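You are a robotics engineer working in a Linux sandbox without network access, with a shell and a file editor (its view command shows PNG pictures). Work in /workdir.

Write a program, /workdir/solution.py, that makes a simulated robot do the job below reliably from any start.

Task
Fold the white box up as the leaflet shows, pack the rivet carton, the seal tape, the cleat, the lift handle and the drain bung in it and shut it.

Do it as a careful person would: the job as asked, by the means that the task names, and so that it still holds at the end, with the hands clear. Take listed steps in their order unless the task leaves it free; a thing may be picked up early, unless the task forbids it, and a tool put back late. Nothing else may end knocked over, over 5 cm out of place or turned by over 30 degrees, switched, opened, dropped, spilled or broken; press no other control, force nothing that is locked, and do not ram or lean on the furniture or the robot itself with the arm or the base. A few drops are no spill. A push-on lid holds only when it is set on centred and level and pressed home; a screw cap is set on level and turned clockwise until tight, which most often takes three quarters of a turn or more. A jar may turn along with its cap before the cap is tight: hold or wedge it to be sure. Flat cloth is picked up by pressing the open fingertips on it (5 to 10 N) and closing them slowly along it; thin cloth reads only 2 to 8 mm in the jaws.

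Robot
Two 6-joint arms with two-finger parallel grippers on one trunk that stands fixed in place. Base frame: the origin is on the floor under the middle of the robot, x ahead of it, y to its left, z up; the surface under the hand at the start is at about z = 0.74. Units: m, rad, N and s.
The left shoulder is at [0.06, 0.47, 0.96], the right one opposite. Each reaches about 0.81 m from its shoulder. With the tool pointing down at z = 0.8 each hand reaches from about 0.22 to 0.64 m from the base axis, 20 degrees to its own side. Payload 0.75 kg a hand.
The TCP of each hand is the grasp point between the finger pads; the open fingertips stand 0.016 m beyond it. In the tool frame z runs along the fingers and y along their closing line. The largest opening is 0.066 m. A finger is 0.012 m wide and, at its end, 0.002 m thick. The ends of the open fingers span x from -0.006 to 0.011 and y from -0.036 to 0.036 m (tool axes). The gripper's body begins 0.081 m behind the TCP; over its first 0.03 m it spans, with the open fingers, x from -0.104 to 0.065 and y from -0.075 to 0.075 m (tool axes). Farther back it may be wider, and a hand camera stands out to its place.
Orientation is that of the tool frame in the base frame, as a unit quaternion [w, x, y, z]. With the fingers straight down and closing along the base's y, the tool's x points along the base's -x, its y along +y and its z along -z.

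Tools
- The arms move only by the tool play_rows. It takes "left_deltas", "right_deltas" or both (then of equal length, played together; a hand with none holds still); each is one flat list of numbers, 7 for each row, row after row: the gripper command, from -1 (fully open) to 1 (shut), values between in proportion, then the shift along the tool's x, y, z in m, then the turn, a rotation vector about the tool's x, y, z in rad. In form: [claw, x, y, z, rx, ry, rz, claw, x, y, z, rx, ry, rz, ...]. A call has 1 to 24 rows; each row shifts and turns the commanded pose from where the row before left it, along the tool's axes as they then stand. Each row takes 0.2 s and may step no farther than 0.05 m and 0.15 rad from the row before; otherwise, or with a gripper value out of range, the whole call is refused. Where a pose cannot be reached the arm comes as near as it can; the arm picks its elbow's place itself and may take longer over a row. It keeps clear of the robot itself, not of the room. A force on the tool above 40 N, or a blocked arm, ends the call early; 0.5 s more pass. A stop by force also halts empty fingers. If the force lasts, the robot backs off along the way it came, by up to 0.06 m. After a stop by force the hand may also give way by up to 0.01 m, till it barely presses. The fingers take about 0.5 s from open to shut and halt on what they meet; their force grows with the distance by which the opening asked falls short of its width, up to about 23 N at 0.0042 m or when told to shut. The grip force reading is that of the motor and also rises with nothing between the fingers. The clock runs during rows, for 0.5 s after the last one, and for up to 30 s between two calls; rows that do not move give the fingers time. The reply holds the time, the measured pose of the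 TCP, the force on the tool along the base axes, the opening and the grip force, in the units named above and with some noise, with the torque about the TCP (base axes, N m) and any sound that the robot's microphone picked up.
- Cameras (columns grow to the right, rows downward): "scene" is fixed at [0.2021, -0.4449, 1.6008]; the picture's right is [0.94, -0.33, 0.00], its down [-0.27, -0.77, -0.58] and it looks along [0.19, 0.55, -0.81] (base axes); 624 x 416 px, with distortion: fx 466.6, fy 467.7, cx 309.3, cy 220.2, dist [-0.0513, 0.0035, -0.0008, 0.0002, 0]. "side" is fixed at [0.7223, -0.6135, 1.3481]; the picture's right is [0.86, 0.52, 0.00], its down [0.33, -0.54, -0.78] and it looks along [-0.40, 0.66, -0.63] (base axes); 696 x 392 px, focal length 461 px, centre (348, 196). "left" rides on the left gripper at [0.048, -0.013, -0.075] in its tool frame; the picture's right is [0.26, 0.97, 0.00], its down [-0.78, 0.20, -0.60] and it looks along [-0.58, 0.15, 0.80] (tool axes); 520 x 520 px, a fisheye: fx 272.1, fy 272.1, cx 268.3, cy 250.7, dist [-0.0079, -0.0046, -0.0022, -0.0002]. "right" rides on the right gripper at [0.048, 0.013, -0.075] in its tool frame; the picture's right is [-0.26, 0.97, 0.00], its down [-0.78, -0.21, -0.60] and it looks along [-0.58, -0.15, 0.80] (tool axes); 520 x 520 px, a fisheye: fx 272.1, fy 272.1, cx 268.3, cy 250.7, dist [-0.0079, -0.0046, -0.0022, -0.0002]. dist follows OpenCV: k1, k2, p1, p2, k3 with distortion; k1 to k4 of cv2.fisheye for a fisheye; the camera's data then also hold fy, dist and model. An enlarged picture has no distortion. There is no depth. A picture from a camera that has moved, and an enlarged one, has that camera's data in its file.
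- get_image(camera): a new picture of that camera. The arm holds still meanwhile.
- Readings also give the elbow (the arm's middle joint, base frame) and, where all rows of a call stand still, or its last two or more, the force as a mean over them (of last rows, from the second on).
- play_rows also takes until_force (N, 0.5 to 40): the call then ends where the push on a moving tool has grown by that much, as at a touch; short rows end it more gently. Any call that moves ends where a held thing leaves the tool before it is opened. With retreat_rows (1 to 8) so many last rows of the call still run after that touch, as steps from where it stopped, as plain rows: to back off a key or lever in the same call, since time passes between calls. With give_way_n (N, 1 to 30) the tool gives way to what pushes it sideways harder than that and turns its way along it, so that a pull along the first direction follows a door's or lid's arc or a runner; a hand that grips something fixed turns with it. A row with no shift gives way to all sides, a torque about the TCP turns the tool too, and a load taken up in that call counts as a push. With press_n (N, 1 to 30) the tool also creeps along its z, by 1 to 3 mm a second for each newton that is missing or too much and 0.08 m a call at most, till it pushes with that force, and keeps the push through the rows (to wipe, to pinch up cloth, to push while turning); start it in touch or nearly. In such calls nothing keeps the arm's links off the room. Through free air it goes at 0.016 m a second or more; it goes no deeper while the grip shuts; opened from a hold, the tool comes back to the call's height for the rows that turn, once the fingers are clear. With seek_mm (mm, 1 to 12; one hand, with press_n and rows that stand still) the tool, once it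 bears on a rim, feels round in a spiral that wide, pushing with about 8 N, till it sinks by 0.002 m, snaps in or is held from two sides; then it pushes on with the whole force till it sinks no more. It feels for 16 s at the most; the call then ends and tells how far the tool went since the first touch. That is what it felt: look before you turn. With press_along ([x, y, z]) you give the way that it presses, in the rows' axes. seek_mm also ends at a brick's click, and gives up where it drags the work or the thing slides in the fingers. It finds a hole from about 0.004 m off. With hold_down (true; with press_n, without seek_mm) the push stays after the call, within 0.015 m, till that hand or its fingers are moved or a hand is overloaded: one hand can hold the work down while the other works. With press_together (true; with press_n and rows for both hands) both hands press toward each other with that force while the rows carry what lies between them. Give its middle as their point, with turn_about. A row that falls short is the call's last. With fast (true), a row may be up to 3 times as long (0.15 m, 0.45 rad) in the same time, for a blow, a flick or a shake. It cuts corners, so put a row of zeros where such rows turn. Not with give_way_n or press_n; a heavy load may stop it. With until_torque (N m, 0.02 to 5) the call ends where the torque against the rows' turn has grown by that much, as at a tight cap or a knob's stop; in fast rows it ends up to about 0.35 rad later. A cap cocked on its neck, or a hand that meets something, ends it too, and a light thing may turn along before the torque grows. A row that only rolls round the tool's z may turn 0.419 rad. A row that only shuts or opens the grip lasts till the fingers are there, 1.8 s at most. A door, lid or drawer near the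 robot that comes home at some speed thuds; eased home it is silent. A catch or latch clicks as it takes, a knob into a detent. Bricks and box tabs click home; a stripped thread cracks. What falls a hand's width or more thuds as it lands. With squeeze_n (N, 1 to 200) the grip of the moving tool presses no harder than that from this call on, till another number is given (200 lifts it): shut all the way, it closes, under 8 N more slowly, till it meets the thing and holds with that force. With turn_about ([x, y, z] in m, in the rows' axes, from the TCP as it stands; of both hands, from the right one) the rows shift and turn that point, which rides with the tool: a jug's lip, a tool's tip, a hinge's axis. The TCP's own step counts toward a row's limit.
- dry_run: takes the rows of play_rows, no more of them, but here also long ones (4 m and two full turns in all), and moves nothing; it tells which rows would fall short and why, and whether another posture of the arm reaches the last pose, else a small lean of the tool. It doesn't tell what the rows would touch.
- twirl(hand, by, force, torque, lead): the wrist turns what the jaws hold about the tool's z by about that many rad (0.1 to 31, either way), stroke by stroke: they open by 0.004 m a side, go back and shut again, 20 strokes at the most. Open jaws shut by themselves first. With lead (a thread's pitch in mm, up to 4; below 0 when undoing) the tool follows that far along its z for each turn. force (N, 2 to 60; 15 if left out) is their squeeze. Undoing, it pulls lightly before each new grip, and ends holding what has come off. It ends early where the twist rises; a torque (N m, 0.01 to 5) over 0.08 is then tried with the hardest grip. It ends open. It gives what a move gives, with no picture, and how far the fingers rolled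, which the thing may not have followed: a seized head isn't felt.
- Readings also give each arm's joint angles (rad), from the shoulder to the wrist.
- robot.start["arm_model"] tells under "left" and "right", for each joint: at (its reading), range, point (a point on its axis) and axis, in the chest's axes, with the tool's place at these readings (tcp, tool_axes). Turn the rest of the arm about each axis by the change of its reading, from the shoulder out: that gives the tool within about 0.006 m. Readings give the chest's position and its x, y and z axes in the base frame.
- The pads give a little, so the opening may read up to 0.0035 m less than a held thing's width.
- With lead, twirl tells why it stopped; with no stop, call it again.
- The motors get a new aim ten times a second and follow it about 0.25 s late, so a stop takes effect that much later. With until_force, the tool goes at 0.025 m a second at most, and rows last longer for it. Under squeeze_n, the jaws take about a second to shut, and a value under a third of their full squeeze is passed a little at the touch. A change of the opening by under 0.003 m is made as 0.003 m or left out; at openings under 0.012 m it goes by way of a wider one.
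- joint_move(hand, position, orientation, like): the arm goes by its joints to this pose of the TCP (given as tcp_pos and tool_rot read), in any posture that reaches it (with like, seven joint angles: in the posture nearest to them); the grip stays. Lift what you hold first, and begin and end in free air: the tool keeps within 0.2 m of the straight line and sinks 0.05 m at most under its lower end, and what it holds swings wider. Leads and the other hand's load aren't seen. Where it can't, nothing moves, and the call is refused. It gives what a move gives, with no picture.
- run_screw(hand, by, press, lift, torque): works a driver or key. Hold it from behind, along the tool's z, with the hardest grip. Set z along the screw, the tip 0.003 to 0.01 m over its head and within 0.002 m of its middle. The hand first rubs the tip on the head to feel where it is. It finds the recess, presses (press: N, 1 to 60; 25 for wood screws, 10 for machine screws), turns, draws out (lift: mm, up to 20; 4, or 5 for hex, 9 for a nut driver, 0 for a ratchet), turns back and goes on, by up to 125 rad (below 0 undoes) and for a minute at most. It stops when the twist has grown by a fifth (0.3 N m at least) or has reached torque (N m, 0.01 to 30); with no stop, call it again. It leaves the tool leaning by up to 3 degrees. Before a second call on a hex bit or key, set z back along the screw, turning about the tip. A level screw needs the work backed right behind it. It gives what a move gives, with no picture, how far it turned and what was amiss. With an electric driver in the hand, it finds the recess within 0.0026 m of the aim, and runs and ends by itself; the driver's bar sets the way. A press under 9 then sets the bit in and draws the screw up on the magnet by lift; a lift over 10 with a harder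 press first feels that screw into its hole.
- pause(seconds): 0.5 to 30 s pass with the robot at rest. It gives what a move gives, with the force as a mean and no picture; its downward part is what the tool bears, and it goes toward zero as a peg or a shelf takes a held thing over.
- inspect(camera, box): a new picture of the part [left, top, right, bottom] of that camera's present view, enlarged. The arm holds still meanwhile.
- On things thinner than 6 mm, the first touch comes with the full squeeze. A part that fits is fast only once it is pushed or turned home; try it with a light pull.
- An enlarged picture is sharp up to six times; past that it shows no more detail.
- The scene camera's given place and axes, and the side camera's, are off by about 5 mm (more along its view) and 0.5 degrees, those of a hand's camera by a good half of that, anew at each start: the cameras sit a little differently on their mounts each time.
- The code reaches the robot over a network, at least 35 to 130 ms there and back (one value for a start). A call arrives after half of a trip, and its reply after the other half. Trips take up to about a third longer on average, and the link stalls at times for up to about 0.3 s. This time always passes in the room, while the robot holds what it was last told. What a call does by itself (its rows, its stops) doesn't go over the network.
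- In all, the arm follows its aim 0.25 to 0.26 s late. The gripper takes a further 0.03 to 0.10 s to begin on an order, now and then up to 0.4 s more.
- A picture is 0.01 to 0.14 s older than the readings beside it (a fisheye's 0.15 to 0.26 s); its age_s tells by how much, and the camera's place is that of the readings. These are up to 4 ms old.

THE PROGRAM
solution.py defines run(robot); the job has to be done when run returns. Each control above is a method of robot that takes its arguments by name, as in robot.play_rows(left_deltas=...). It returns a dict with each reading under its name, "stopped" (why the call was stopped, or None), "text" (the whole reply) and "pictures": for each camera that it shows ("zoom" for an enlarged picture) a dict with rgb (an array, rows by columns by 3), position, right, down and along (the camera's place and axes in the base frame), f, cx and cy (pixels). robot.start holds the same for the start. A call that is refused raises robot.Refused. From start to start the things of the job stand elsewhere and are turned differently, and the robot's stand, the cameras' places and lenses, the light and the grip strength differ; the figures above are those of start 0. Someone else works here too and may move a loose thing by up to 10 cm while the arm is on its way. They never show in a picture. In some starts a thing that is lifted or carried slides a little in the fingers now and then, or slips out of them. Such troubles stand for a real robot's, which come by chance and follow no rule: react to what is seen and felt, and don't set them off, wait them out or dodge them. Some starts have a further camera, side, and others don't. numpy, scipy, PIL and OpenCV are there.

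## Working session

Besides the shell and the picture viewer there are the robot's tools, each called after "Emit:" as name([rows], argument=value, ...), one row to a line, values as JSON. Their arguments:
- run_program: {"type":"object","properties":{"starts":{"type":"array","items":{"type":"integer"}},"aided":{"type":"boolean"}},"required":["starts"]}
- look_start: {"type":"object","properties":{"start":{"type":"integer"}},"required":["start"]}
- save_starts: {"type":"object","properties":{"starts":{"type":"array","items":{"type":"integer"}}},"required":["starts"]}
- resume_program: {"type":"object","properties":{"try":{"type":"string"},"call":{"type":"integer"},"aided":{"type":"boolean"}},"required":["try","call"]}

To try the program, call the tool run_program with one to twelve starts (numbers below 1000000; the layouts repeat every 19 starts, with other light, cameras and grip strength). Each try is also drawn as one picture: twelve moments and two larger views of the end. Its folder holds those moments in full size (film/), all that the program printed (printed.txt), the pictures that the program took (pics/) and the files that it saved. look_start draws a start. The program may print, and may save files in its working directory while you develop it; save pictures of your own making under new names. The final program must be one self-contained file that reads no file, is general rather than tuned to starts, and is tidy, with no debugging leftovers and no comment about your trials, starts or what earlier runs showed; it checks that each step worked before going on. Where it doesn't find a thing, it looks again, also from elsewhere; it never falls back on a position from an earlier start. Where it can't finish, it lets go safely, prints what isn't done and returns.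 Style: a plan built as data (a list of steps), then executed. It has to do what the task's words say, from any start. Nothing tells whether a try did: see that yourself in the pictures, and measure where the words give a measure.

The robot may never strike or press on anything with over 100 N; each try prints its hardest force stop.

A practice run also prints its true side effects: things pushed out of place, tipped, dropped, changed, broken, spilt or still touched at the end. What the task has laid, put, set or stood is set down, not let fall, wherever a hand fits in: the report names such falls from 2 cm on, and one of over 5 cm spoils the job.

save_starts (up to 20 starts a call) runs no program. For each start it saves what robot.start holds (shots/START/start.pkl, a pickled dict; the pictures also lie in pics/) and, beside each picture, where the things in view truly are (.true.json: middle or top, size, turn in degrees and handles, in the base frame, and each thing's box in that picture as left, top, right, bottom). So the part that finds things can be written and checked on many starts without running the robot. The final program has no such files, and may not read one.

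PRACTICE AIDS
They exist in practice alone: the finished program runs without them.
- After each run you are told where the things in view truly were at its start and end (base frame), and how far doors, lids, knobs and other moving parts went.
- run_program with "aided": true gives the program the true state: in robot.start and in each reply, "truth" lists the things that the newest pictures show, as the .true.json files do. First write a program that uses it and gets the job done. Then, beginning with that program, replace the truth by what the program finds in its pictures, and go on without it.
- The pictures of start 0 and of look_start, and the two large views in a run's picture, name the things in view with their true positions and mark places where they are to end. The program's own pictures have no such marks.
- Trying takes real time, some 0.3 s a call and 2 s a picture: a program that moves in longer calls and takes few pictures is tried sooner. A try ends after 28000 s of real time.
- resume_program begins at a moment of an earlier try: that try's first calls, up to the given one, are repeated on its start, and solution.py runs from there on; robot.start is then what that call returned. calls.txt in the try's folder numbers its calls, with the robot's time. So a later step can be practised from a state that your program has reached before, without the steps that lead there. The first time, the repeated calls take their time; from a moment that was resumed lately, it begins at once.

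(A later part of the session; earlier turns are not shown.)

```bash
cd /workdir; cat dev/job.py dev/devtools.py dev/e10.py
```

```text
# ---------------------------------------------------------------- the job
PARK = {"left": Goal([0.26, 0.42, 1.05], DOWN, OPEN), "right": Goal([0.30, -0.28, 1.0], DOWN, OPEN)}


class Job:
    def __init__(self, robot):
        self.rig, self.box = Rig(robot), None

    def survey(self):
        rig = self.rig
        first = [View(rig.robot.start["pictures"]["left"], "left")]
        rig.move(speed=0.2, **PARK)
        views = [rig.look(name) for name in rig.lenses if name not in HANDS]
        score, self.box = find_blank(first + views, [0.4, 0.1], 0.3, np.radians(np.arange(-180, 180, 5)))
        c = self.box.t[:3, 3]
        stations = {
            "left": [((0, 0.10, 0.20), 0, 0, 180), ((0, 0.12, 0.15), 30, -60, 110), ((0.04, 0.04, 0.14), 30, 20, 120),
                     ((0, 0.0, 0.14), 10, -45, 60), ((-0.05, 0.04, 0.14), 30, -140, 100), ((0, -0.02, 0.18), 10, 120, 220)],
            "right": [((0, -0.24, 0.20), 5, 90, 230), ((0, -0.16, 0.14), 35, 70, 270), ((0.05, -0.20, 0.13), 35, 10, 240),
                      ((0, -0.12, 0.13), 50, 70, 150), ((-0.05, -0.18, 0.13), 35, 140, 300), ((0, -0.24, 0.12), 10, 60, 280)]}
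        for h in HANDS:
            own = []
            for offset, tilt, heading, side in stations[h]:
                p = np.array([np.clip(c[0], 0.34, 0.40), min(c[1], 0.25 if h == "left" else 0.16), TABLE]) + offset
                rig.move(speed=0.2, rest=2, **{h: Goal(p, aim(lean(tilt, heading), x=level(side)))})
                own.append(rig.look(h))
                rig.learn_trim(h)
            rig.cal.mount[h] = find_mount(own, rig.cal.mount[h])
            views += own
            rig.move(speed=0.2, **{h: PARK[h]})
        self.box, used = rig.cal.add(views, self.box)
        print(score, used, self.box.t[:2, 3] * 1000, np.degrees(self.box.yaw))

    def local(self, hand):
        """The fingertips in the box's axes (mm)."""
        return (self.rig.tip(hand)[:3, 3] - [*self.box.t[:2, 3], TABLE]) @ rz(self.box.yaw) * 1000

    def go(self, hand, goal, above=0.0):
        self.rig.travel(hand, goal.but(UP * above, push=(0, 0, 0)), box_balls(self.box))

    def park(self, *hands):
        for h in hands or HANDS:
            if np.linalg.norm(self.rig.goal[h].p - PARK[h].p) > 0.01:
                self.go(h, PARK[h])

    def press(self, **goals):
        for h, g in goals.items():
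            self.go(h, g, 0.012)
        self.rig.move(speed=0.04, **goals)

    def watch(self, cameras=None, shift=0.004, loose=(), play=12, reaches=(12, 9, 6, 4, 3, 2, 2)):
        """Fit the box to new pictures; the creases named loose may be off by play degrees."""
        rig, views = self.rig, []
        balls = box_balls(self.box)[:, :3]
        middle = (balls.min(0) + balls.max(0)) / 2
        for name in cameras or [name for name in rig.lenses if name not in HANDS]:
            views.append(rig.look(name) if name in HANDS else rig.look(name, middle, np.linalg.norm(balls - middle, axis=1).max()))
        aid(views)
        creases = np.radians([play if name in loose else 1.5 for name in NAMES])
        creases[0] = 0
        refine(self.box, views, reaches, [shift, shift, 0, 0, 0, 6 * shift], creases, [0.0004] * 3 + [0.0015] * 3)
        compare()
        return views

    def best_place(self, paths, wanted=0.006):
        """The place for the box, near where it lies, that leaves the hands most room for their paths."""
        rig, now = self.rig, np.array([*self.box.t[:2, 3], self.box.yaw])

        def placed(p):
            box = Box(*p)
            box.angles = self.box.angles
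            return box

        def box_room(p):
            balls = box_balls(placed(p))
            return min(rig.ground.room(balls) - 0.004, off_deck(balls) - 0.004)

        def merit(p, least):
            cost = 0.012 * np.linalg.norm((p - now) * [1, 1, 0.15]) + 0.003 * np.any(p != now)
            room = min(wanted, box_room(p))
            if room - cost > least:
                room = min(room, *(rig.room(**path) for path in paths(placed(p))))
            return room - cost

        best = merit(now, -1), now
        if best[0] > 0.001:
            return self.box.copy()
        grid = itertools.product(np.arange(0.30, 0.47, 0.03), np.arange(0.06, 0.31, 0.04), np.radians([-12, 0, 12]))
        steps = np.array(list(itertools.product((-1, 0, 1), repeat=3))) * [0.01, 0.014, 0.07]
        for k in range(3):
            for p in np.array(list(grid)) if k == 0 else best[1] + steps / k:
                best = max(best, (merit(p, best[0]), p), key=lambda pair: pair[0])
        print("place", round(best[0] * 1000), best[1] * [1000, 1000, 57.3], round(box_room(best[1]) * 1000), [why(**p) for p in paths(placed(best[1]))])
        return placed(best[1])

    def slide(self, paths):
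        """Slide the box, with both hands pressing on it, to where the paths have room."""
        goal = self.best_place(paths)
        for _ in range(4):
            step = 1.1 * difference(goal.t, self.box.t)
            if np.linalg.norm(step * [1, 1, 1, 0, 0, 0.15]) < 0.010:
                return
            way = [Box(*(self.box.t[:2, 3] + k * step[:2]), self.box.yaw + k * step[5]) for k in np.linspace(0, 1, 6)]
            pads = self.rig.roomiest({"left": [pin(box, u, v, 20, heading, 7) for box in way]}
                                     for v in (150, 40) for u in (0, 50) for heading in (-70, -110))
            pads |= self.rig.roomiest({"right": [pin(box, u, -155, tilt, heading, 6) for box in way]}
                                      for tilt in (20, 30, 38) for u in (0, -50, 50) for heading in (70, 45, 95))
            self.press(**{h: pads[h][0] for h in HANDS})
            drag = {h: 3.5 * unit(pads[h][-1].p - pads[h][0].p) for h in HANDS}
            self.rig.move(speed=0.14, **{h: [g.but(push=g.push + drag[h]) for g in pads[h][1:]] for h in HANDS})
            self.box.t = goal.t
            self.lift(*HANDS, by=0.08)
            self.watch(list(self.rig.lenses), 0.01, reaches=(24, 18, 12, 9, 6, 4, 3, 2, 2))
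            print("slid", difference(goal.t, self.box.t)[[0, 1, 5]] * [1000, 1000, 57])

    def raise_side(self, s, seconds):
        """Push the side over, well past upright, and hold it there till it stays upright by itself."""
        rig, name, start = self.rig, SIDES[s], min(self.box[SIDES[s]], 80)
        self.go("left", side_push(self.box, s, start, 12), 0.04)
        self.hold(pin(self.box, -10, -100, 38, 80, 16))
        rig.move(speed=0.07, left=[side_push(self.box, s, start, 12)]
                 + [side_push(self.box, s, a) for a in np.linspace(start, 170, 10)])
        for _ in range(seconds):
            rig.wait(3)
            show("over", "left"), peek()
        rig.move(speed=0.08, left=[side_push(self.box, s, a, 4) for a in (125, 105, 86)] + [side_push(self.box, s, 70, 10)])
        self.box[name] = 85
        self.lift("left")
        self.watch(["scene", "left"], loose=[name, name + " front ear", name + " back ear"], play=20)

    def fold_ear(self, s, end):
        rig, name = self.rig, ear_name(s, end)

        def hands(box):
            path = ear_turn(box, s, end, np.linspace(box[name], 155, 10))
            return rig.roomiest({"left": path, "right": goal} for goal in front_pins(box))

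        self.slide(lambda box: [hands(box)])
        self.hold(hands(self.box)["right"])
        path = hands(self.box)["left"]
        self.go("left", path[0].but(gap=0.03), 0.035)
        rig.move(left=path[0].but(gap=0.03))
        rig.move(rest=1, left=path[0])
        rig.move(speed=0.07, left=path)
        rig.wait(3)
        show(name, "left"), peek()
        path = ear_turn(self.box, s, end, (140, 120, 105, 90))
        rig.move(speed=0.07, rest=1, left=path + [path[-1].but(gap=0.025)])
        self.lift("left")
        self.box[name] = 88
        self.watch(["scene", "left"], loose=[name, SIDES[s]], play=20)

    def lift(self, *hands, by=0.05):
        self.rig.move(rest=1, **{h: [self.rig.here(h), self.rig.here(h).but(UP * by)] for h in hands})

    def hold(self, goal):
        if np.linalg.norm(goal.p - self.rig.goal["right"].p) > 0.012:
            self.press(right=goal)

    def start_side(self, s):
        """Pinch the side's front ear by its edges and roll it up, so that the side stays off the table."""
        rig, name = self.rig, SIDES[s]

        def skim(box, u, v):
            return ear_pinch(box, s, u, v, 50, 0).but(UP * 0.001)

        self.slide(lambda box: [{"left": [skim(box, 106, -144)] + ear_roll(box, s, (25, 48))},
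                                {"left": [side_push(box, s, 19, 10), side_push(box, s, 150)],
                                 "right": pin(box, -10, -100, 38, 80)}])
        self.park("right")
        self.go("left", skim(self.box, 106, -144), 0.014)
        self.watch(["left"])
        rig.move(speed=0.03, left=[skim(self.box, 106, -144), skim(self.box, 102, -143)])
        rig.settle("left", 0.001, (1, 0, 1))
        show("edge", "left")
        rig.move(speed=0.03, left=skim(self.box, 102, -129.5))
        show("in", "left")
        rig.move(speed=0.03, left=rig.goal["left"].but(push=-5 * UP))
        rig.move(rest=2, left=ear_pinch(self.box, s, 104, -130.5).but(gap=0.03))
        show("shut", "left")
        if rig.gap("left") < 0.033:
            raise Trouble("the ear was not pinched")
        self.box.t[:2, 3] += (rig.tip("left")[:3, 3] - ear_pinch(self.box, s).p)[:2]
        rig.move(speed=0.06, left=ear_roll(self.box, s, (8, 18, 28, 38, 48)))
        peek()
        rig.move(speed=0.06, rest=1, left=ear_roll(self.box, s, (38, 28)) + [ear_roll(self.box, s, [22])[0].but(gap=0.048)])
        self.box[name] = 20
        self.go("left", side_push(self.box, s, 20, 12), 0.05)
        self.watch(["scene", "left"], 0.008, loose=[name])

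    def raise_front(self):
        """Lift the box by a side, get a finger under the front wall, press the floor down and push the wall up."""
        rig = self.rig

        def handle(box, gap):
            return at(box, (101.5, -15, 24), -UP, -90, gap)

        def floor(box):
            return pin(box, 0, 40, 25, -90, 18, camera=0)

        self.slide(lambda box: [{"left": handle(box, 30), "right": wall_lift(box, 25, 45, 180, 60)},
                                {"left": floor(box), "right": [wall_roll(box, a, 15, 180) for a in (0, 90, 180)]}])
        self.go("right", wall_lift(self.box, 25, 45, 180, 60))
        self.go("left", handle(self.box, 30), 0.04)
        rig.move(left=handle(self.box, 30))
        rig.move(rest=2, left=handle(self.box, 0))
        rig.move(left=handle(self.box, 0).but(UP * 0.06))
        peek()
        rig.move(right=wall_lift(self.box, 25, 45, 180))
        rig.move(rest=1, left=[handle(self.box, 0).but(UP * 0.025), handle(self.box, 30).but(UP * 0.025)])
        self.lift("left")
        peek()
        self.press(left=floor(self.box))
        peek()
        self.watch(["scene", "left"], 0.01, loose=["front", "top", "inner"])
        rig.move(speed=0.06, right=[wall_lift(self.box, a, 45, 180) for a in range(30, 101, 10)])
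        rig.wait(20)
        show("up"), peek()
        rig.move(right=[wall_lift(self.box, a, 45, 180) for a in range(90, 20, -15)])
        self.box["front"] = 55
        self.watch(["scene", "left"], loose=["front", "top", "inner"])

    def lock_front(self):
        rig = self.rig
        first = wall_roll(self.box, 0, 25, 180)
        back = self.box.t[:3, :3] @ [0, -0.085, -0.03]
        rig.move(right=[wall_lift(self.box, 25, 45, 180, 70), wall_lift(self.box, 25, 45, 180, 70).but(gap=0.014), first.but(back)])
        for part in ((0, 20, 40), (60, 75, 90), (105, 120, 135), (150, 165)):
            rig.move(speed=0.05, right=[wall_roll(self.box, a, np.interp(a, [100, 160], [25, 15]), 180) for a in part])
            show(part[-1]), peek(0, -60, 0.13)
        self.lift("left")
        rig.move(rest=3, right=wall_roll(self.box, 180, 15, 180).but(gap=0))
        show("shut"), peek(0, -60, 0.13)
        rig.move(rest=2, right=rig.goal["right"].but(gap=0.04))
        self.lift("right", by=0.06)
        self.watch(["scene", "left"], 0.01, loose=["front", "top", "inner"])


# ==== development harness (not part of the final program)
import pickle, base64, zlib, time, traceback
np.set_printoptions(precision=1, suppress=True, linewidth=200)
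import builtins
_out = open('out.txt', 'w')
def print(*a, **k): builtins.print(*a, **k, file=_out, flush=True)
class Spy:
    def __init__(s, robot): s._r, s.start, s.Refused, s.n, s.log, s.rig = robot, robot.start, robot.Refused, 0, [], None
    def __getattr__(s, name):
        def call(**kw):
            r = getattr(s._r, name)(**kw); s.n += 1
            if name == 'play_rows':
                g = s.rig
                s.log.append(dict(kind='move', n=s.n, hands=[h for h in HANDS if h + '_deltas' in kw], r={k: v for k, v in r.items() if k not in ('pictures', 'truth')},
                    aims={h: g.aims[h].copy() for h in HANDS}, slide=dict(g.slide), trim=dict(g.trim), goal={h: dict(vars(g.goal[h])) for h in HANDS}))
                odd = [l for l in r['text'].split('\n') if not l.startswith(('time', 'left_', 'right_', 'chest', 'left joints', 'right joints', 'stops so far'))]
                if odd or r['stopped']: print('  !! call', s.n, odd, r['stopped'])
            s.truth = r.get('truth')
            return r
        return call
_look = Rig.look
def look_logged(self, name, at=None, radius=None):
    v = _look(self, name, at, radius)
    v.n = self.robot.n; cv2.imwrite(f'p{v.n:03d}_{name}.jpg', v.rgb[:, :, ::-1], [1, 97])
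    self.robot.log.append(dict(kind='pic', n=self.robot.n, name=name, q=v.q, t=v.t.copy(), given=v.given, f=v.f, c=v.c, model=v.model, dist=v.dist, truth=self.robot.truth,
        tips={h: self.tip(h) for h in HANDS}, gaps={h: self.gap(h) for h in HANDS}, box=(JOB.box.t.copy(), JOB.box.angles.copy()) if getattr(JOB, 'box', None) else None))
    return v
Rig.look = look_logged
JOB = None
def truth_line():
    T = JOB.rig.robot.truth or []
    return ' '.join(f"{t['name'][10:]}={t['now']:.0f}" if 'now' in t else f"box={t['centre']},{t['yaw']},{t['tilt']}" for t in T if 'now' in t or t['name'] == 'white box')
def snap(tag):
    spy = JOB.rig.robot; JOB.rig.robot = None
    for l in JOB.rig.lenses.values(): l.rgb = np.zeros_like(l.rgb)
    def plain(o):
        if isinstance(o, dict): return {k: plain(v) for k, v in o.items()}
        if isinstance(o, (list, tuple)): return type(o)(plain(v) for v in o)
        if isinstance(o, View): return None
        if type(o).__name__ in globals() and hasattr(o, '__dict__'): return {'__cls': type(o).__name__, **plain(vars(o))}
        return o
    open(f'snap_{spy.n}.pkl', 'wb').write(zlib.compress(pickle.dumps((spy.n, plain(JOB))))); JOB.rig.robot = spy
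    print(f'== snap {spy.n} {tag} t={JOB.rig.reply["time"]}')
def unplain(o):
    if isinstance(o, dict):
        d = {k: unplain(v) for k, v in o.items()}
        if '__cls' in d:
            x = object.__new__(globals()[d.pop('__cls')]); x.__dict__.update(d); return x
        return d
    if isinstance(o, (list, tuple)): return type(o)(unplain(v) for v in o)
    return o
def run(robot):
    global JOB
    spy = Spy(robot)
    if STATE:
        spy.n, d = pickle.loads(zlib.decompress(base64.b64decode(STATE))); JOB = unplain(d); JOB.rig.robot = spy
    else: JOB = Job(spy)
    spy.rig = JOB.rig
    try: experiment(JOB)
    except Exception: print(*[l for l in traceback.format_exc().split("\n") if "~~" not in l and "^^" not in l][-8:], sep="\n")
    pickle.dump(spy.log, open('log.pkl', 'wb')); snap('end')
def show(tag, *hands):
    rig = JOB.rig
    print(rig.robot.n, tag, *[f"| {h[0]} {JOB.local(h)} e{(rig.tip(h)[:3,3]-rig.goal[h].p)@rz(JOB.box.yaw)*1000} F{np.array(rig.reply.get(h+'_mean force',rig.reply[h+'_ft_force']))@rz(JOB.box.yaw)} g{rig.gap(h)*1000:.1f}" for h in hands or HANDS])
def peek(u=0, v=0, r=0.2, cams=('scene',), w=20):
    for c in cams: JOB.rig.look(c, JOB.box.t[:3, 3] + rz(JOB.box.yaw) @ [u, v, w] / 1000, r) if r else JOB.rig.look(c)
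    print('    pic', JOB.rig.robot.n, truth_line())
def true_angle(name):
    for t in JOB.rig.robot.truth or []:
        if t['name'] == 'white box ' + name: return t['now']
    return -1
TRUE_NAME = {'front wall': 'front', 'wall top': 'top', 'inner wall': 'inner', 'back wall': 'back', 'lid': 'lid', 'lid flap': 'flap'}
for a_, b_ in (('left', 'near'), ('right', 'far')):
    TRUE_NAME.update({a_ + ' side': b_, a_ + ' front ear': b_ + ' front ear', a_ + ' back ear': b_ + ' back ear', a_ + ' lid wing': b_ + ' wing'})
def short(n): return ''.join(w[0] for w in n.split()) if ' ' in n else n
def truth_line(est=False):
    out = []
    for t in JOB.rig.robot.truth or []:
        if t['name'] == 'white box':
            c = np.array(t['centre']); b = JOB.box
            out.insert(0, f"box off {((c - b.t[:3, 3]) @ rz(b.yaw) * 1000).round().astype(int)} {t['yaw'] - np.degrees(b.yaw):.0f}" + (f" tilt {t['tilt']}" if t['tilt'] else ''))
        elif 'now' in t and t['name'][10:] in TRUE_NAME:
            n = TRUE_NAME[t['name'][10:]]
            if abs(t['now']) > 1.5 or (est and abs(JOB.box[n]) > 2.5): out.append(f"{short(n)}={t['now']:.0f}" + (f"({JOB.box[n]:.0f})" if est and abs(JOB.box[n] - t['now']) > 2 else ''))
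    return ' '.join(out[:1] + sorted(out[1:]))
def compare(): print('    seen', JOB.rig.robot.n, truth_line(True))
_move = Rig.move
def move_checked(self, speed=0.1, rest=0, trims=None, squeeze=200, **paths):
    P = {h: paths.get(h, self.goal[h]) for h in HANDS}; P = {h: p if isinstance(p, list) else [p] for h, p in P.items()}; worst = (0,)
    for k in range(max(map(len, P.values()))):
        for n, v in self.rooms(**{h: p[min(k, len(p) - 1)] for h, p in P.items()}).items():
            if n.split()[0] in paths or n.startswith('the'): worst = min(worst, (round(v * 1000), n, k))
    if worst[0] < 0: print('  ?? call', self.robot.n + 1, worst, where())
    return _move(self, speed, rest, trims, squeeze, **paths)
Rig.move = move_checked

def aid(views):
    T = [t for e in JOB.rig.robot.log[-len(views):] for t in e.get('truth') or []]
    JOB.rig.robot.truth = list({t['name']: t for t in T}.values())
    for t in T:
        if 'now' in t and t['name'][10:] in TRUE_NAME: JOB.box[TRUE_NAME[t['name'][10:]]] = t['now']

def where(): return '>'.join(f.name for f in traceback.extract_stack() if hasattr(Job, f.name))

def why(**paths):
    paths = {h: p if isinstance(p, list) else [p] for h, p in paths.items()}
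    return '%d %s@%d' % min((round(v * 1000), n, k) for k in range(max(map(len, paths.values()))) for n, v in JOB.rig.rooms(**{h: p[min(k, len(p) - 1)] for h, p in paths.items()}).items())
def experiment(j):
    for s,e in ((-1,1),(1,1),(1,-1),(-1,-1)):
        j.fold_ear(s,e); snap('ear')
        if j.box[SIDES[s]+(' back ear' if e>0 else ' front ear')]<60: return
    j.raise_front(); snap('front'); j.lock_front()
```

```bash
cd /workdir; cat dev/dry.py dev/load.py dev/ed.py dev/off.py; ls runs/032_start8; W=230 bash dev/o.sh 3 420 210 213 215 217 219 222 | tail -32
```

```text
# python3 dev/dry.py : runs solution.py's experiment with a perfect fake robot; prints clearance warnings
import sys,types,os
os.makedirs('/tmp/dry',exist_ok=True); src=open('/workdir/solution.py').read(); os.chdir('/tmp/dry')
exec(compile(src,'/workdir/solution.py','exec'))
def print(*a,**k): builtins.print(*a,**k)
def _move(self,speed,rest,trims,squeeze,**paths):
    self.reply=dict(self.reply); self.robot.n+=1
    for h,p in paths.items():
        for g in p if isinstance(p,list) else [p]:
            if np.abs(self.joints_for(h,g)-self.joints_for(h,self.goal[h])).max()>2.2: print('  ?? jump',h,where())
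            self.goal[h]=g.but(gap=self.goal[h].gap if g.gap is None else g.gap)
        t=fk(h,self.joints_for(h,self.goal[h])); x,y,z,w=Rot.from_matrix(t[:3,:3]).as_quat()
        self.reply.update({h+'_tcp_pos':t[:3,3],h+'_tool_rot':[w,x,y,z],h+'_grip_width':.035 if self.goal[h].gap==.03 else self.goal[h].gap})
def nothing(*a,**k): return []
Job.watch=show=peek=compare=Rig.wait=nothing
def snap(tag): print('==',tag)
t0=time.time(); run(types.SimpleNamespace(start=None,Refused=Exception)); print('cpu',round(time.time()-t0))
exec(open('/workdir/dev/off.py').read())
import zlib,glob
def unplain(o):
    if isinstance(o, dict):
        d = {k: unplain(v) for k, v in o.items()}
        if '__cls' in d:
            x = object.__new__(globals()[d.pop('__cls')]); x.__dict__.update(d); return x
        return d
    if isinstance(o, (list, tuple)): return type(o)(unplain(v) for v in o)
    return o
def load(run,n=None):
    d=glob.glob(f'/workdir/runs/{run}*')[0]
    n=n or max(int(f.split('_')[-1][:-4]) for f in glob.glob(d+'/snap_*'))
    return unplain(pickle.loads(zlib.decompress(open(f'{d}/snap_{n}.pkl','rb').read()))[1]),{e['n']:e for e in pickle.load(open(d+'/log.pkl','rb'))}
def ed(name,*pairs):
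    p=f'/workdir/dev/{name}.py'; s=open(p).read()
    for a,b in zip(pairs[::2],pairs[1::2]):
        if a not in s: print('MISSING in',name,':',a[:70])
        s=s.replace(a,b)
    open(p,'w').write(s)
def put(name,text):
    """replace (or append) the functions / methods given in text, by name"""
    import re
    p=f'/workdir/dev/{name}.py'; s=open(p).read()
    text=text.strip('\n'); ind=re.match(r' *',text).group()
    for blk in re.split(rf'\n+(?={ind}(?:def|class) )',text):
        head=re.match(rf'{ind}(def|class) \w+',blk).group()
        m=re.search(rf'^{head}\b.*?(?=\n+ {{0,{len(ind)}}}[^ \n]|\n*\Z)',s,re.S|re.M)
        if m: s=s[:m.start()]+blk+s[m.end():]
        else: s=s.rstrip('\n')+('\n\n' if ind else '\n\n\n')+blk+'\n'
    open(p,'w').write(s)
def cut(name,*fns):
    import re
    p=f'/workdir/dev/{name}.py'; s=open(p).read()
    for fn in fns:
        ind=re.search(rf'^( *)(def|class) {fn}\b',s,re.M).group(1)
        s=re.sub(rf'^{ind}(def|class) {fn}\b.*?(\n+(?= {{0,{len(ind)}}}[^ \n])|\Z)','',s,count=1,flags=re.S|re.M)
    open(p,'w').write(s)
exec(''.join(open(f'/workdir/dev/{n}.py').read() for n in open('/workdir/dev/parts.txt').read().split()))
import pickle,itertools,time,types
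np.set_printoptions(precision=2,suppress=True,linewidth=200)
rig=Rig(types.SimpleNamespace(start=pickle.load(open('/workdir/shots/0/start.pkl','rb'))))
def world(foot=.50,y0=.10,items=-.02):
    x,y=rig.ground.grid[...,0],rig.ground.grid[...,1]
    rig.ground.mark(((x>foot+.06*(y-y0))&(y>y0)&(y<y0+.45)&(x<.95))|((y<items)&(x>.24)&((y*200).round()%4<2)))
def why(**paths):
    paths = {h: p if isinstance(p, list) else [p] for h, p in paths.items()}; out={}
    for k in range(max(map(len, paths.values()))):
        for n,v in rig.rooms(**{h: p[min(k, len(p) - 1)] for h, p in paths.items()}).items():
            if v<out.get(n,(1,))[0]: out[n]=(v,k)
    return ', '.join(f'{n} {v*1000:.0f}@{k}' for n,(v,k) in sorted(out.items(),key=lambda a:a[1])[:3])
def box_room(b):
    B=box_balls(b); return min(rig.ground.room(B),off_deck(B))
def scan(f,xs=(.32,.35,.38,.41),ys=(.18,.22,.26),yaws=(-15,0,15,30),top=4):
    res=[]
    for x,y,a in itertools.product(xs,ys,yaws):
        b=Box(x,y,np.radians(a)); P=f(b); res.append((min(rig.room(**P),box_room(b)),x,y,a,P,b))
    for r,x,y,a,P,b in sorted(res,key=lambda r:-r[0])[:top]: print(f'  {r*1000:.0f}',round(x,3),round(y,3),a,f'box {box_room(b)*1000:.0f};',why(**P))
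world()
calls.txt
film
film.png
log.pkl
out.txt
p124_scene.jpg
p127_scene.jpg
p128_left.jpg
p137_scene.jpg
p140_scene.jpg
p141_left.jpg
p147_scene.jpg
p148_right.jpg
p149_left.jpg
p150_side.jpg
p160_scene.jpg
p163_scene.jpg
p164_left.jpg
p174_scene.jpg
p177_scene.jpg
p178_left.jpg
p185_scene.jpg
p186_right.jpg
p187_left.jpg
p188_side.jpg
p195_scene.jpg
p199_scene.jpg
p202_scene.jpg
p203_scene.jpg
p204_left.jpg
p207_scene.jpg
p209_scene.jpg
p210_left.jpg
p213_scene.jpg
p215_scene.jpg
p217_scene.jpg
p219_scene.jpg
p222_scene.jpg
pics
printed.txt
snap_128.pkl
snap_141.pkl
snap_164.pkl
snap_178.pkl
snap_210.pkl
snap_223.pkl
solution.py
place 2 [390. 140.  -8.] 55 ['11 left joints@0', '6 right joints@1']
    seen 188 box off [5 0 2] 0 fbe=87 ffe=88 nbe=88 nfe=87
slid [-5.8 -2.1  1.3]
    pic 195 box off [ 6  0 34] 0 tilt 13 far=76 fbe=87 ffe=88 nfe=87
    pic 199 box off [ 9 13 17] -3 tilt 8 far=81 fbe=87 ffe=88 front=2 inner=2 near=88 nfe=87 top=2
    pic 202 box off [ 8 13  1] -4 fbe=87 ffe=88 front=16 inner=6 nbe=88 near=88 nfe=87 top=8
    seen 204 box off [ 5 -1  1] -0 fbe=87 ffe=88 front=16 inner=6 nbe=88 near=88 nfe=87 top=8
206 up | l [-5.5 26.6  4.9] e[-0.9  1.6 -0.4] F[-1.7  1.4 24. ] g50.7 | r [  7.6 -53.4  62.3] e[ 7.6 -5.  -1.5] F[ -2.3 -11.8   4.6] g64.6
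    pic 207 box off [5 0 1] -0 fbe=87 ffe=93 front=91 nbe=88 near=88 nfe=100
    seen 210 box off [ 4 -1  1] -0 fbe=87 ffe=88 front=52 nbe=88 near=88 nfe=88
== snap 210 front t=391.9
212 40 | l [-6.  25.5  5. ] e[-0.8  1.6 -0.3] F[-1.9  2.  22.8] g50.7 | r [  2.5 -73.1  75.5] e[ 2.5 -2.3 -0.2] F[ -3.7 -12.5   2.5] g25.2
    pic 213 box off [ 5 -1  1] -0 fbe=87 ffe=96 front=91 inner=12 nbe=88 near=88 nfe=108 top=18
214 90 | l [-5.9 25.5  5. ] e[-0.7  1.6 -0.3] F[-0.9  0.2 22.6] g50.7 | r [  3.1 -61.7  54.9] e[3.1 1.3 7. ] F[-3.7 -9.8  4.4] g42.2
    pic 215 box off [ 5 -1  1] -0 fbe=87 ffe=99 front=91 inner=14 nbe=88 near=88 nfe=110 top=56
216 135 | l [-5.2 27.   4.9] e[-0.1  3.1 -0.5] F[-1.3  2.3 22. ] g50.3 | r [  4.4 -59.2  50.9] e[ 4.4  4.5 21.3] F[ -3.3 -11.1  19.2] g34.7
    pic 217 box off [6 0 1] 1 fbe=87 ffe=99 front=91 inner=23 nbe=88 near=88 nfe=111 top=59
  ?? call 218 (-1, 'right joints', 1) lock_front
218 165 | l [-4.5 28.8  5.1] e[ 0.7  4.9 -0.2] F[-1.1  0.7 20.8] g50.3 | r [  5.9 -60.8  48.6] e[ 5.9  8.6 26. ] F[ -3.5 -13.1  17.2] g26.2
    pic 219 box off [7 2 1] 1 fbe=87 ffe=99 front=91 inner=39 nbe=88 near=88 nfe=108 top=56
221 shut | l [-3.6 28.8 57.9] e[0.9 0.  2.8] F[ 0.4 -0.2 -3.4] g50.3 | r [  6.5 -62.8  47.8] e[ 6.5 10.3 26.6] F[ 2.5  6.  10.1] g15.3
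    pic 222 box off [7 6 1] 1 fbe=87 ffe=94 front=90 inner=52 nbe=88 near=88 nfe=91 top=63
  !! call 223 ['right hand out of reach, approached as far as the arm can: row 1 (row 1: the arm is stretched; short by 0.0 m and 0.052 rad)'] None
  File "solution.py", line 1133, in lock_front
    rig.move(rest=2, right=rig.goal["right"].but(gap=0.04))
  File "solution.py", line 1231, in move_checked
    return _move(self, speed, rest, trims, squeeze, **paths)
  File "solution.py", line 736, in move
    raise Trouble(self.reply["stopped"] or "a hand could not reach")
<run_path>.Trouble: a hand could not reach

== snap 223 end t=409.9
```

View /workdir/pics/a.png

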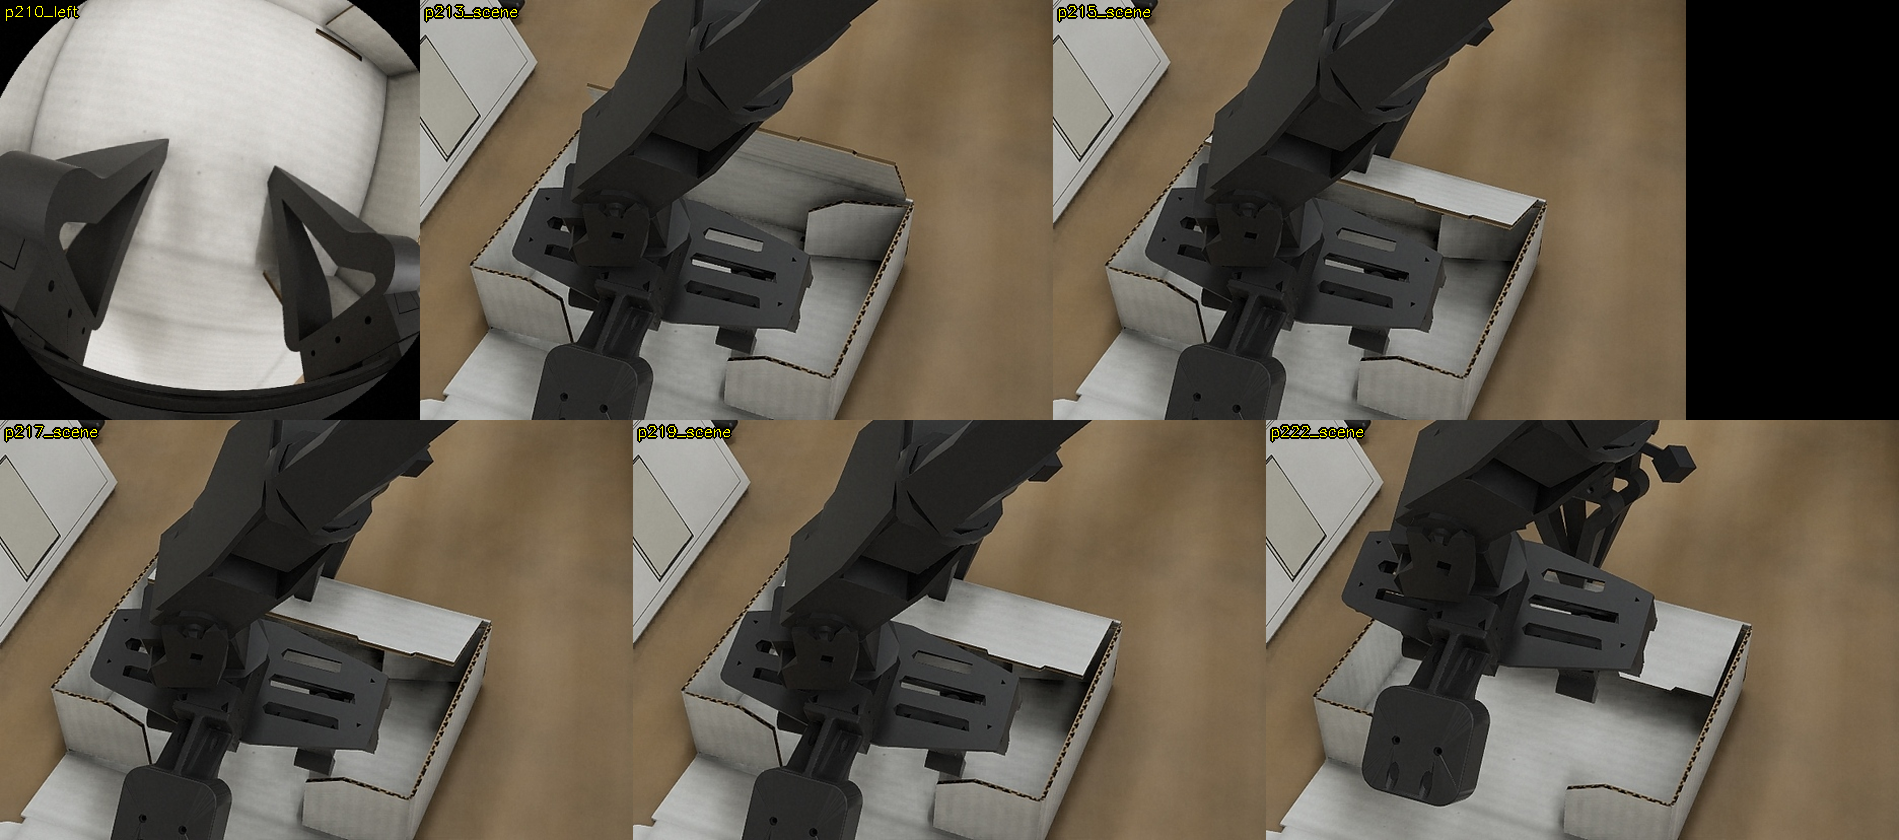

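View /workdir/start0/pics/000_scene.png

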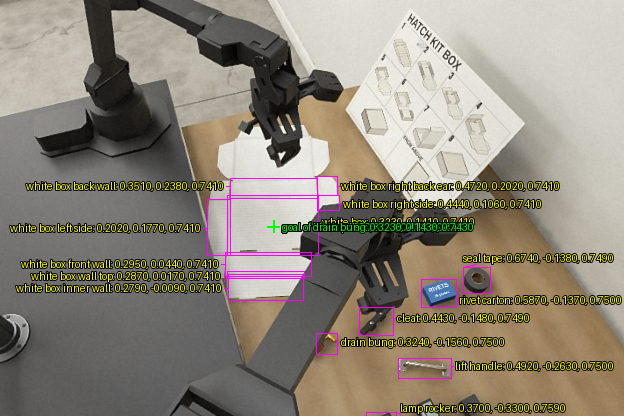

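```bash
cd /workdir; cat > /tmp/e.py <<'EOF'
exec(open('/workdir/dev/ed.py').read())
put('moves','''
def wall_roll(box, angle, tilt, camera=180):
    """The far finger leads the inner wall over the top, through angle in all; the near one stays outside the wall."""
    up, v = polar(6.9, angle / 2) + polar(38, angle) + polar(1.5 + 2.5 * (angle < 60), angle - 90)
    gap = min(max(v + np.interp(angle, [90, 180], [18, 8]), 30 * (angle < 90)) / np.cos(np.radians(tilt)), 65)
    return at(box, (0, -76.5 + v, 50.6 + up), lean(tilt, 90), camera, gap, finger=90)
''')
put('job','''
    def lock_front(self):
        rig = self.rig
        first = wall_roll(self.box, 0, 25, 180)
        back = self.box.t[:3, :3] @ [0, -0.085, -0.03]
        rig.move(right=[wall_lift(self.box, 25, 45, 180, 70), wall_lift(self.box, 25, 45, 180, 70).but(gap=0.03), first.but(back)])
        for part in ((0, 20, 40), (60, 75, 90), (105, 120, 135), (150, 165)):
            rig.move(speed=0.05, right=[wall_roll(self.box, a, np.interp(a, [100, 160], [25, 17]), 180) for a in part])
            show(part[-1], "right"), peek(0, -60, 0.13)
        self.lift("left")
        rig.move(rest=3, right=wall_roll(self.box, 180, 17, 180).but(gap=0))
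        show("shut", "right"), peek(0, -60, 0.13)
        rig.move(rest=2, right=rig.goal["right"].but(gap=0.04))
        self.lift("right", by=0.06)
        self.watch(["scene", "left"], 0.01, loose=["front", "top", "inner"])
''')
EOF
python3 /tmp/e.py; cat > dev/e14.py <<'EOF'
def experiment(j):
    j.lock_front()
EOF
python3 dev/mk.py e14 032 210; python3 dev/dry.py
```

```text
== end
cpu 0
```

Emit:
resume_program(try="032_start8", call=210, aided=true)

```text
start 8: the program ran to its end; ended at 410 s after 16 calls; force stops 0; side effects: none; picture: runs/033_start8/film.png
truly, at the start (base frame, m): white box middle [0.414, 0.066, 0.741], turned -7.0 degrees; rivet carton middle [0.511, -0.313, 0.75], turned 100.0 degrees; white box inside top [0.415, 0.068, 0.743], turned -7.0 degrees; seal tape middle [0.511, -0.202, 0.749], turned 89.0 degrees; cleat middle [0.635, -0.118, 0.749], turned 175.0 degrees; lift handle middle [0.582, -0.198, 0.75], turned 102.0 degrees; drain bung middle [0.419, -0.19, 0.75], turned 17.0 degrees; lamp rocker middle [0.37, -0.38, 0.759], turned -87.0 degrees; voltmeter middle [0.455, -0.395, 0.754], turned -86.0 degrees; lamp rocker middle [0.37, -0.436, 0.759], turned -94.0 degrees; cube relay middle [0.53, -0.405, 0.758], turned -85.0 degrees; power outlet barrel middle [0.455, -0.47, 0.76], turned -90.0 degrees; lamp rocker middle [0.37, -0.492, 0.759], turned -88.0 degrees; white box left side middle [0.289, 0.081, 0.741], turned to 0.0 degrees (shut 90.0, open 0.0); cube relay middle [0.53, -0.471, 0.758], turned -93.0 degrees; white box left front ear middle [0.277, -0.021, 0.741], turned to -0.0 degrees (shut 90.0, open 0.0)
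truly, at the end (base frame, m): white box middle [0.406, 0.164, 0.742], turned -12.0 degrees; rivet carton middle [0.511, -0.313, 0.75], turned 100.0 degrees; white box inside top [0.407, 0.166, 0.743], turned -12.0 degrees; seal tape middle [0.511, -0.202, 0.749], turned 89.0 degrees; cleat middle [0.635, -0.118, 0.749], turned 175.0 degrees; lift handle middle [0.582, -0.198, 0.75], turned 102.0 degrees; drain bung middle [0.419, -0.19, 0.75], turned 17.0 degrees; white box inner wall middle [0.389, 0.08, 0.803], turned to 29.8 degrees (shut 90.0, open 0.0); white box wall top middle [0.385, 0.061, 0.784], turned to 55.2 degrees (shut 90.0, open 0.0); white box front wall middle [0.388, 0.075, 0.761], turned to 52.5 degrees (shut 90.0, open 0.0); white box right front ear middle [0.464, 0.076, 0.768], turned to 87.7 degrees (shut 90.0, open 0.0); white box left back ear middle [0.349, 0.252, 0.766], turned to 87.8 degrees (shut 90.0, open 0.0); white box back wall middle [0.427, 0.263, 0.742], turned to 0.1 degrees (shut 90.0, open 0.0); white box right back ear middle [0.496, 0.222, 0.768], turned to 87.2 degrees (shut 90.0, open 0.0); white box left front ear middle [0.32, 0.106, 0.766], turned to 87.6 degrees (shut 90.0, open 0.0); white box left side middle [0.307, 0.185, 0.766], turned to 90.1 degrees (shut 90.0, open 0.0)
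truly, parts that move: white box left side turns from 90 (shut) to 0 (open) degrees: 0 at the start, 0 to 93.7 on the way, 90.1 at the end; white box left front ear turns from 90 (shut) to 0 (open) degrees: -0 at the start, -35 to 153.1 on the way, 87.6 at the end; white box front wall turns from 90 (shut) to 0 (open) degrees: -0 at the start, -4.7 to 91.1 on the way, 52.5 at the end; white box wall top turns from 90 (shut) to 0 (open) degrees: 0.2 at the start, -0.1 to 97.5 on the way, 55.2 at the end; white box inner wall turns from 90 (shut) to 0 (open) degrees: 0 at the start, 0 to 61.6 on the way, 29.8 at the end; white box right front ear turns from 90 (shut) to 0 (open) degrees: -5.9 at the start, -5.9 to 154.5 on the way, 87.7 at the end; white box left back ear turns from 90 (shut) to 0 (open) degrees: -34.3 at the start, -34.4 to 154.6 on the way, 87.8 at the end; white box right side turns from 90 (shut) to 0 (open) degrees: 84.7 at the start, 76.3 to 88.9 on the way, 80.8 at the end
```

```bash
cd /workdir; W=230 bash dev/o.sh 3 400
```

```text
runs/033_start8
212 40 | r [  3.  -74.3  79.4] e[ 3.  -0.6  0.4] F[ -3.2 -12.7   2.9] g45.6
    pic 213 box off [ 5 -1  1] -0 fbe=87 ffe=94 front=91 inner=13 nbe=88 near=88 nfe=100 top=21
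214 90 | r [  3.  -58.8  50.6] e[3.  4.3 7.3] F[-3.6 -7.9  4.4] g64.3
    pic 215 box off [ 5 -1  1] -0 fbe=87 ffe=99 front=91 inner=15 nbe=88 near=88 nfe=105 top=60
216 135 | r [  3.  -59.4  28.4] e[3.  6.5 9.8] F[-2.3 -6.8  5.2] g50.7
    pic 217 box off [ 5 -1  1] -0 fbe=87 ffe=91 front=88 inner=14 nbe=88 near=90 nfe=90 top=96
218 165 | r [  2.9 -64.7  24.9] e[ 2.9  7.6 14. ] F[-3.1 -7.3  8.6] g30.3
    pic 219 box off [ 5 -1  1] -0 fbe=87 ffe=90 front=88 inner=38 nbe=88 near=90 nfe=90 top=98
221 shut | r [  1.1 -69.4  21.2] e[ 1.1  6.9 11.2] F[3.5 9.7 2.3] g19.0
    pic 222 box off [3 0 1] 1 fbe=87 ffe=90 front=89 inner=62 nbe=88 near=90 nfe=90 top=97
    seen 226 box off [ 5 -1  2] 0 fbe=87 ffe=88 front=52 inner=30 nbe=88 near=90 nfe=88 top=55
== snap 226 end t=409.4
```

View /workdir/pics/a.png

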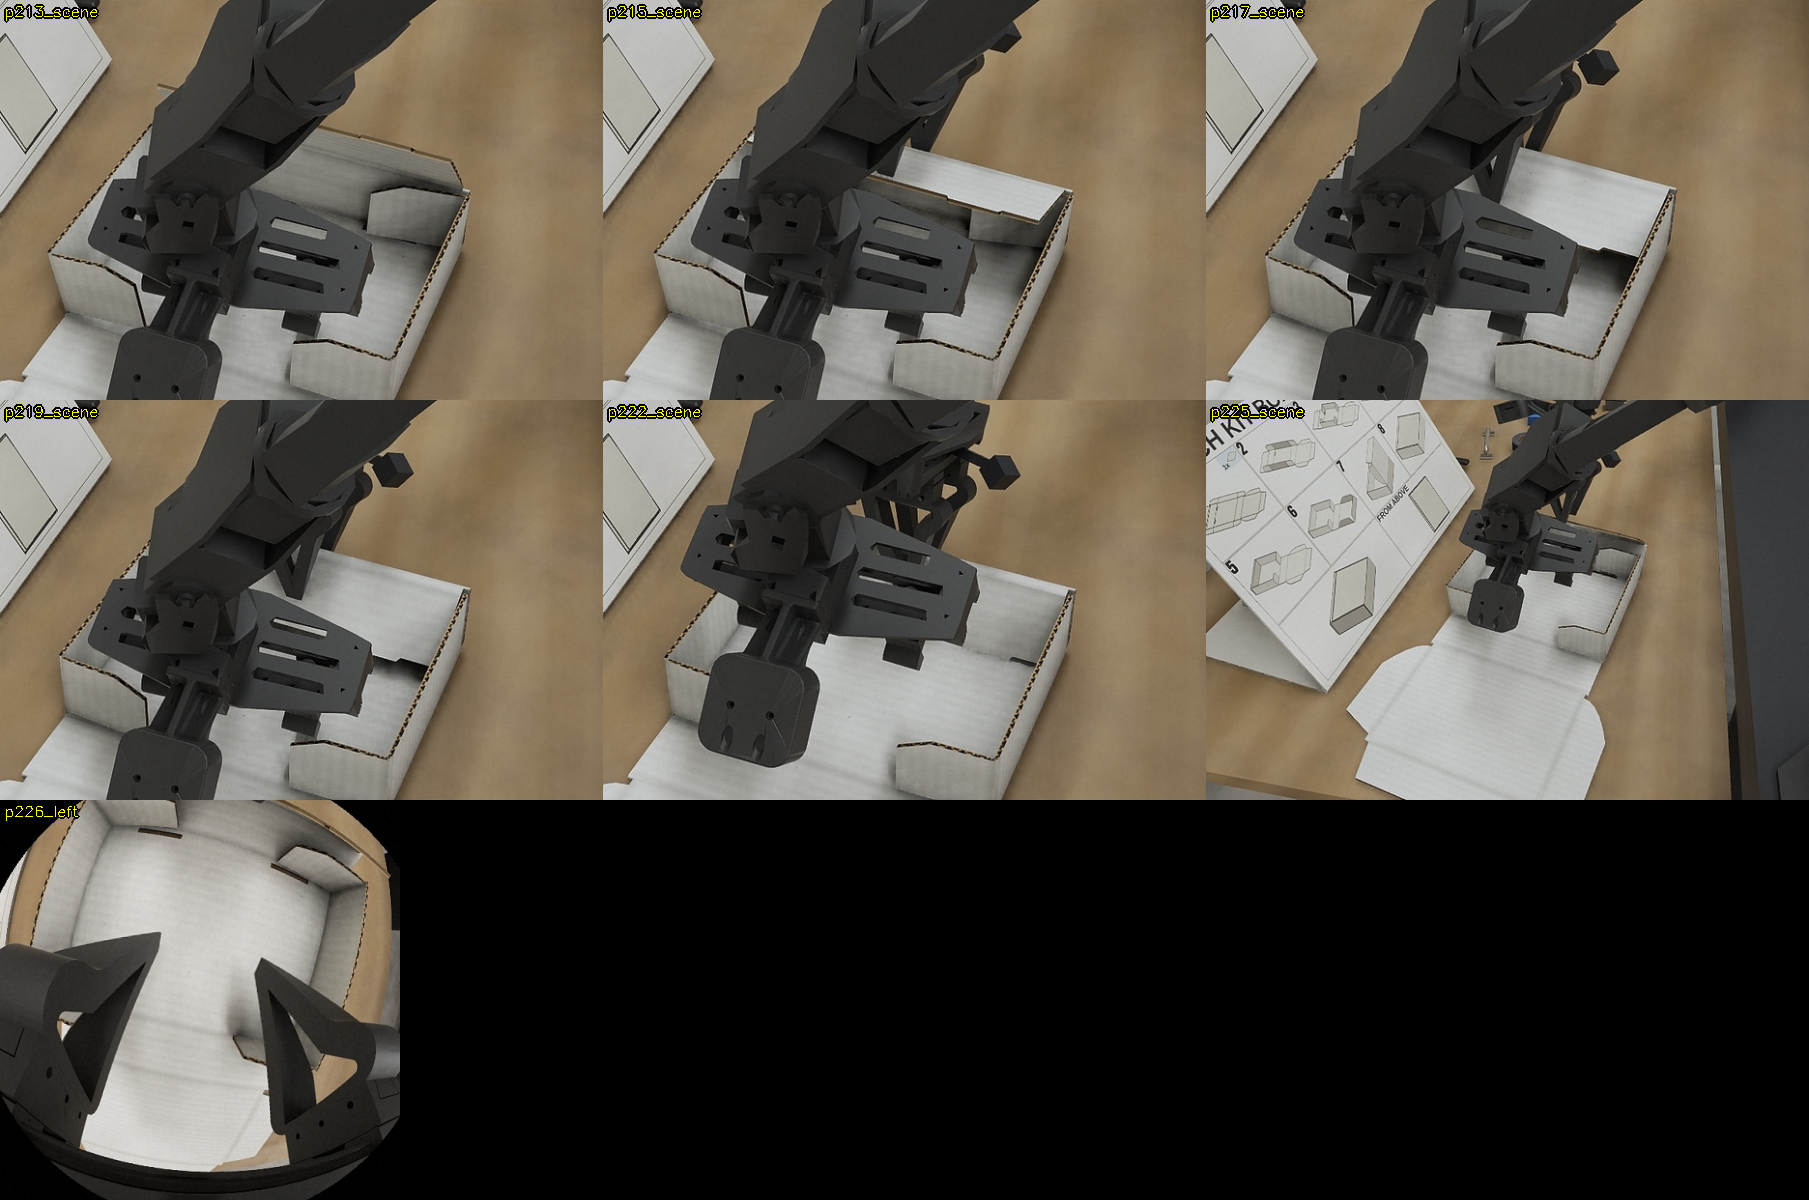

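```bash
cd /workdir; cat > /tmp/e.py <<'EOF'
exec(open('/workdir/dev/ed.py').read())
put('moves','''
def wall_roll(box, angle, tilt, camera=180):
    """The far finger leads the inner wall over the top, through angle in all; the near one stays outside the wall."""
    up, v = polar(6.9, min(angle, 90)) + polar(37, angle) + polar(1.5 + 2.5 * (angle < 60), angle - 90)
    gap = min(max(v + np.interp(angle, [90, 180], [18, 8]), 30 * (angle < 90)) / np.cos(np.radians(tilt)), 65)
    push = -UP * np.interp(angle, [40, 90, 150], [0, 5, 11])
    return at(box, (0, -76.5 + v, 50.6 + up), lean(tilt, 90), camera, gap, push, finger=90)
''')
put('job','''
    def lock_front(self):
        rig = self.rig
        first = wall_roll(self.box, 0, 25, 180)
        back = self.box.t[:3, :3] @ [0, -0.085, -0.03]
        rig.move(right=[wall_lift(self.box, 25, 45, 180, 70), wall_lift(self.box, 25, 45, 180, 70).but(gap=0.03), first.but(back)])
        for part in ((0, 20, 40, 60, 75, 90), (105, 120, 135), (145, 155)):
            rig.move(speed=0.05, right=[wall_roll(self.box, a, np.interp(a, [100, 160], [25, 17]), 180) for a in part])
            show(part[-1], "right"), peek(0, -60, 0.13)
        self.lift("left", by=0.1)
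        snap("low")
        rig.move(rest=3, right=at(self.box, (0, -73, 7), lean(17, 90), 180, 0, -8 * UP))
        show("shut", "right"), peek(0, -60, 0.13)
        rig.wait(3)
        show("shut", "right"), peek(-55, -68, 0.04, w=5), peek(55, -68, 0.04, ["left"], w=5)
''')
EOF
python3 /tmp/e.py; python3 dev/mk.py e14 032 210; python3 dev/dry.py
```

```text
== low
== end
cpu 0
```

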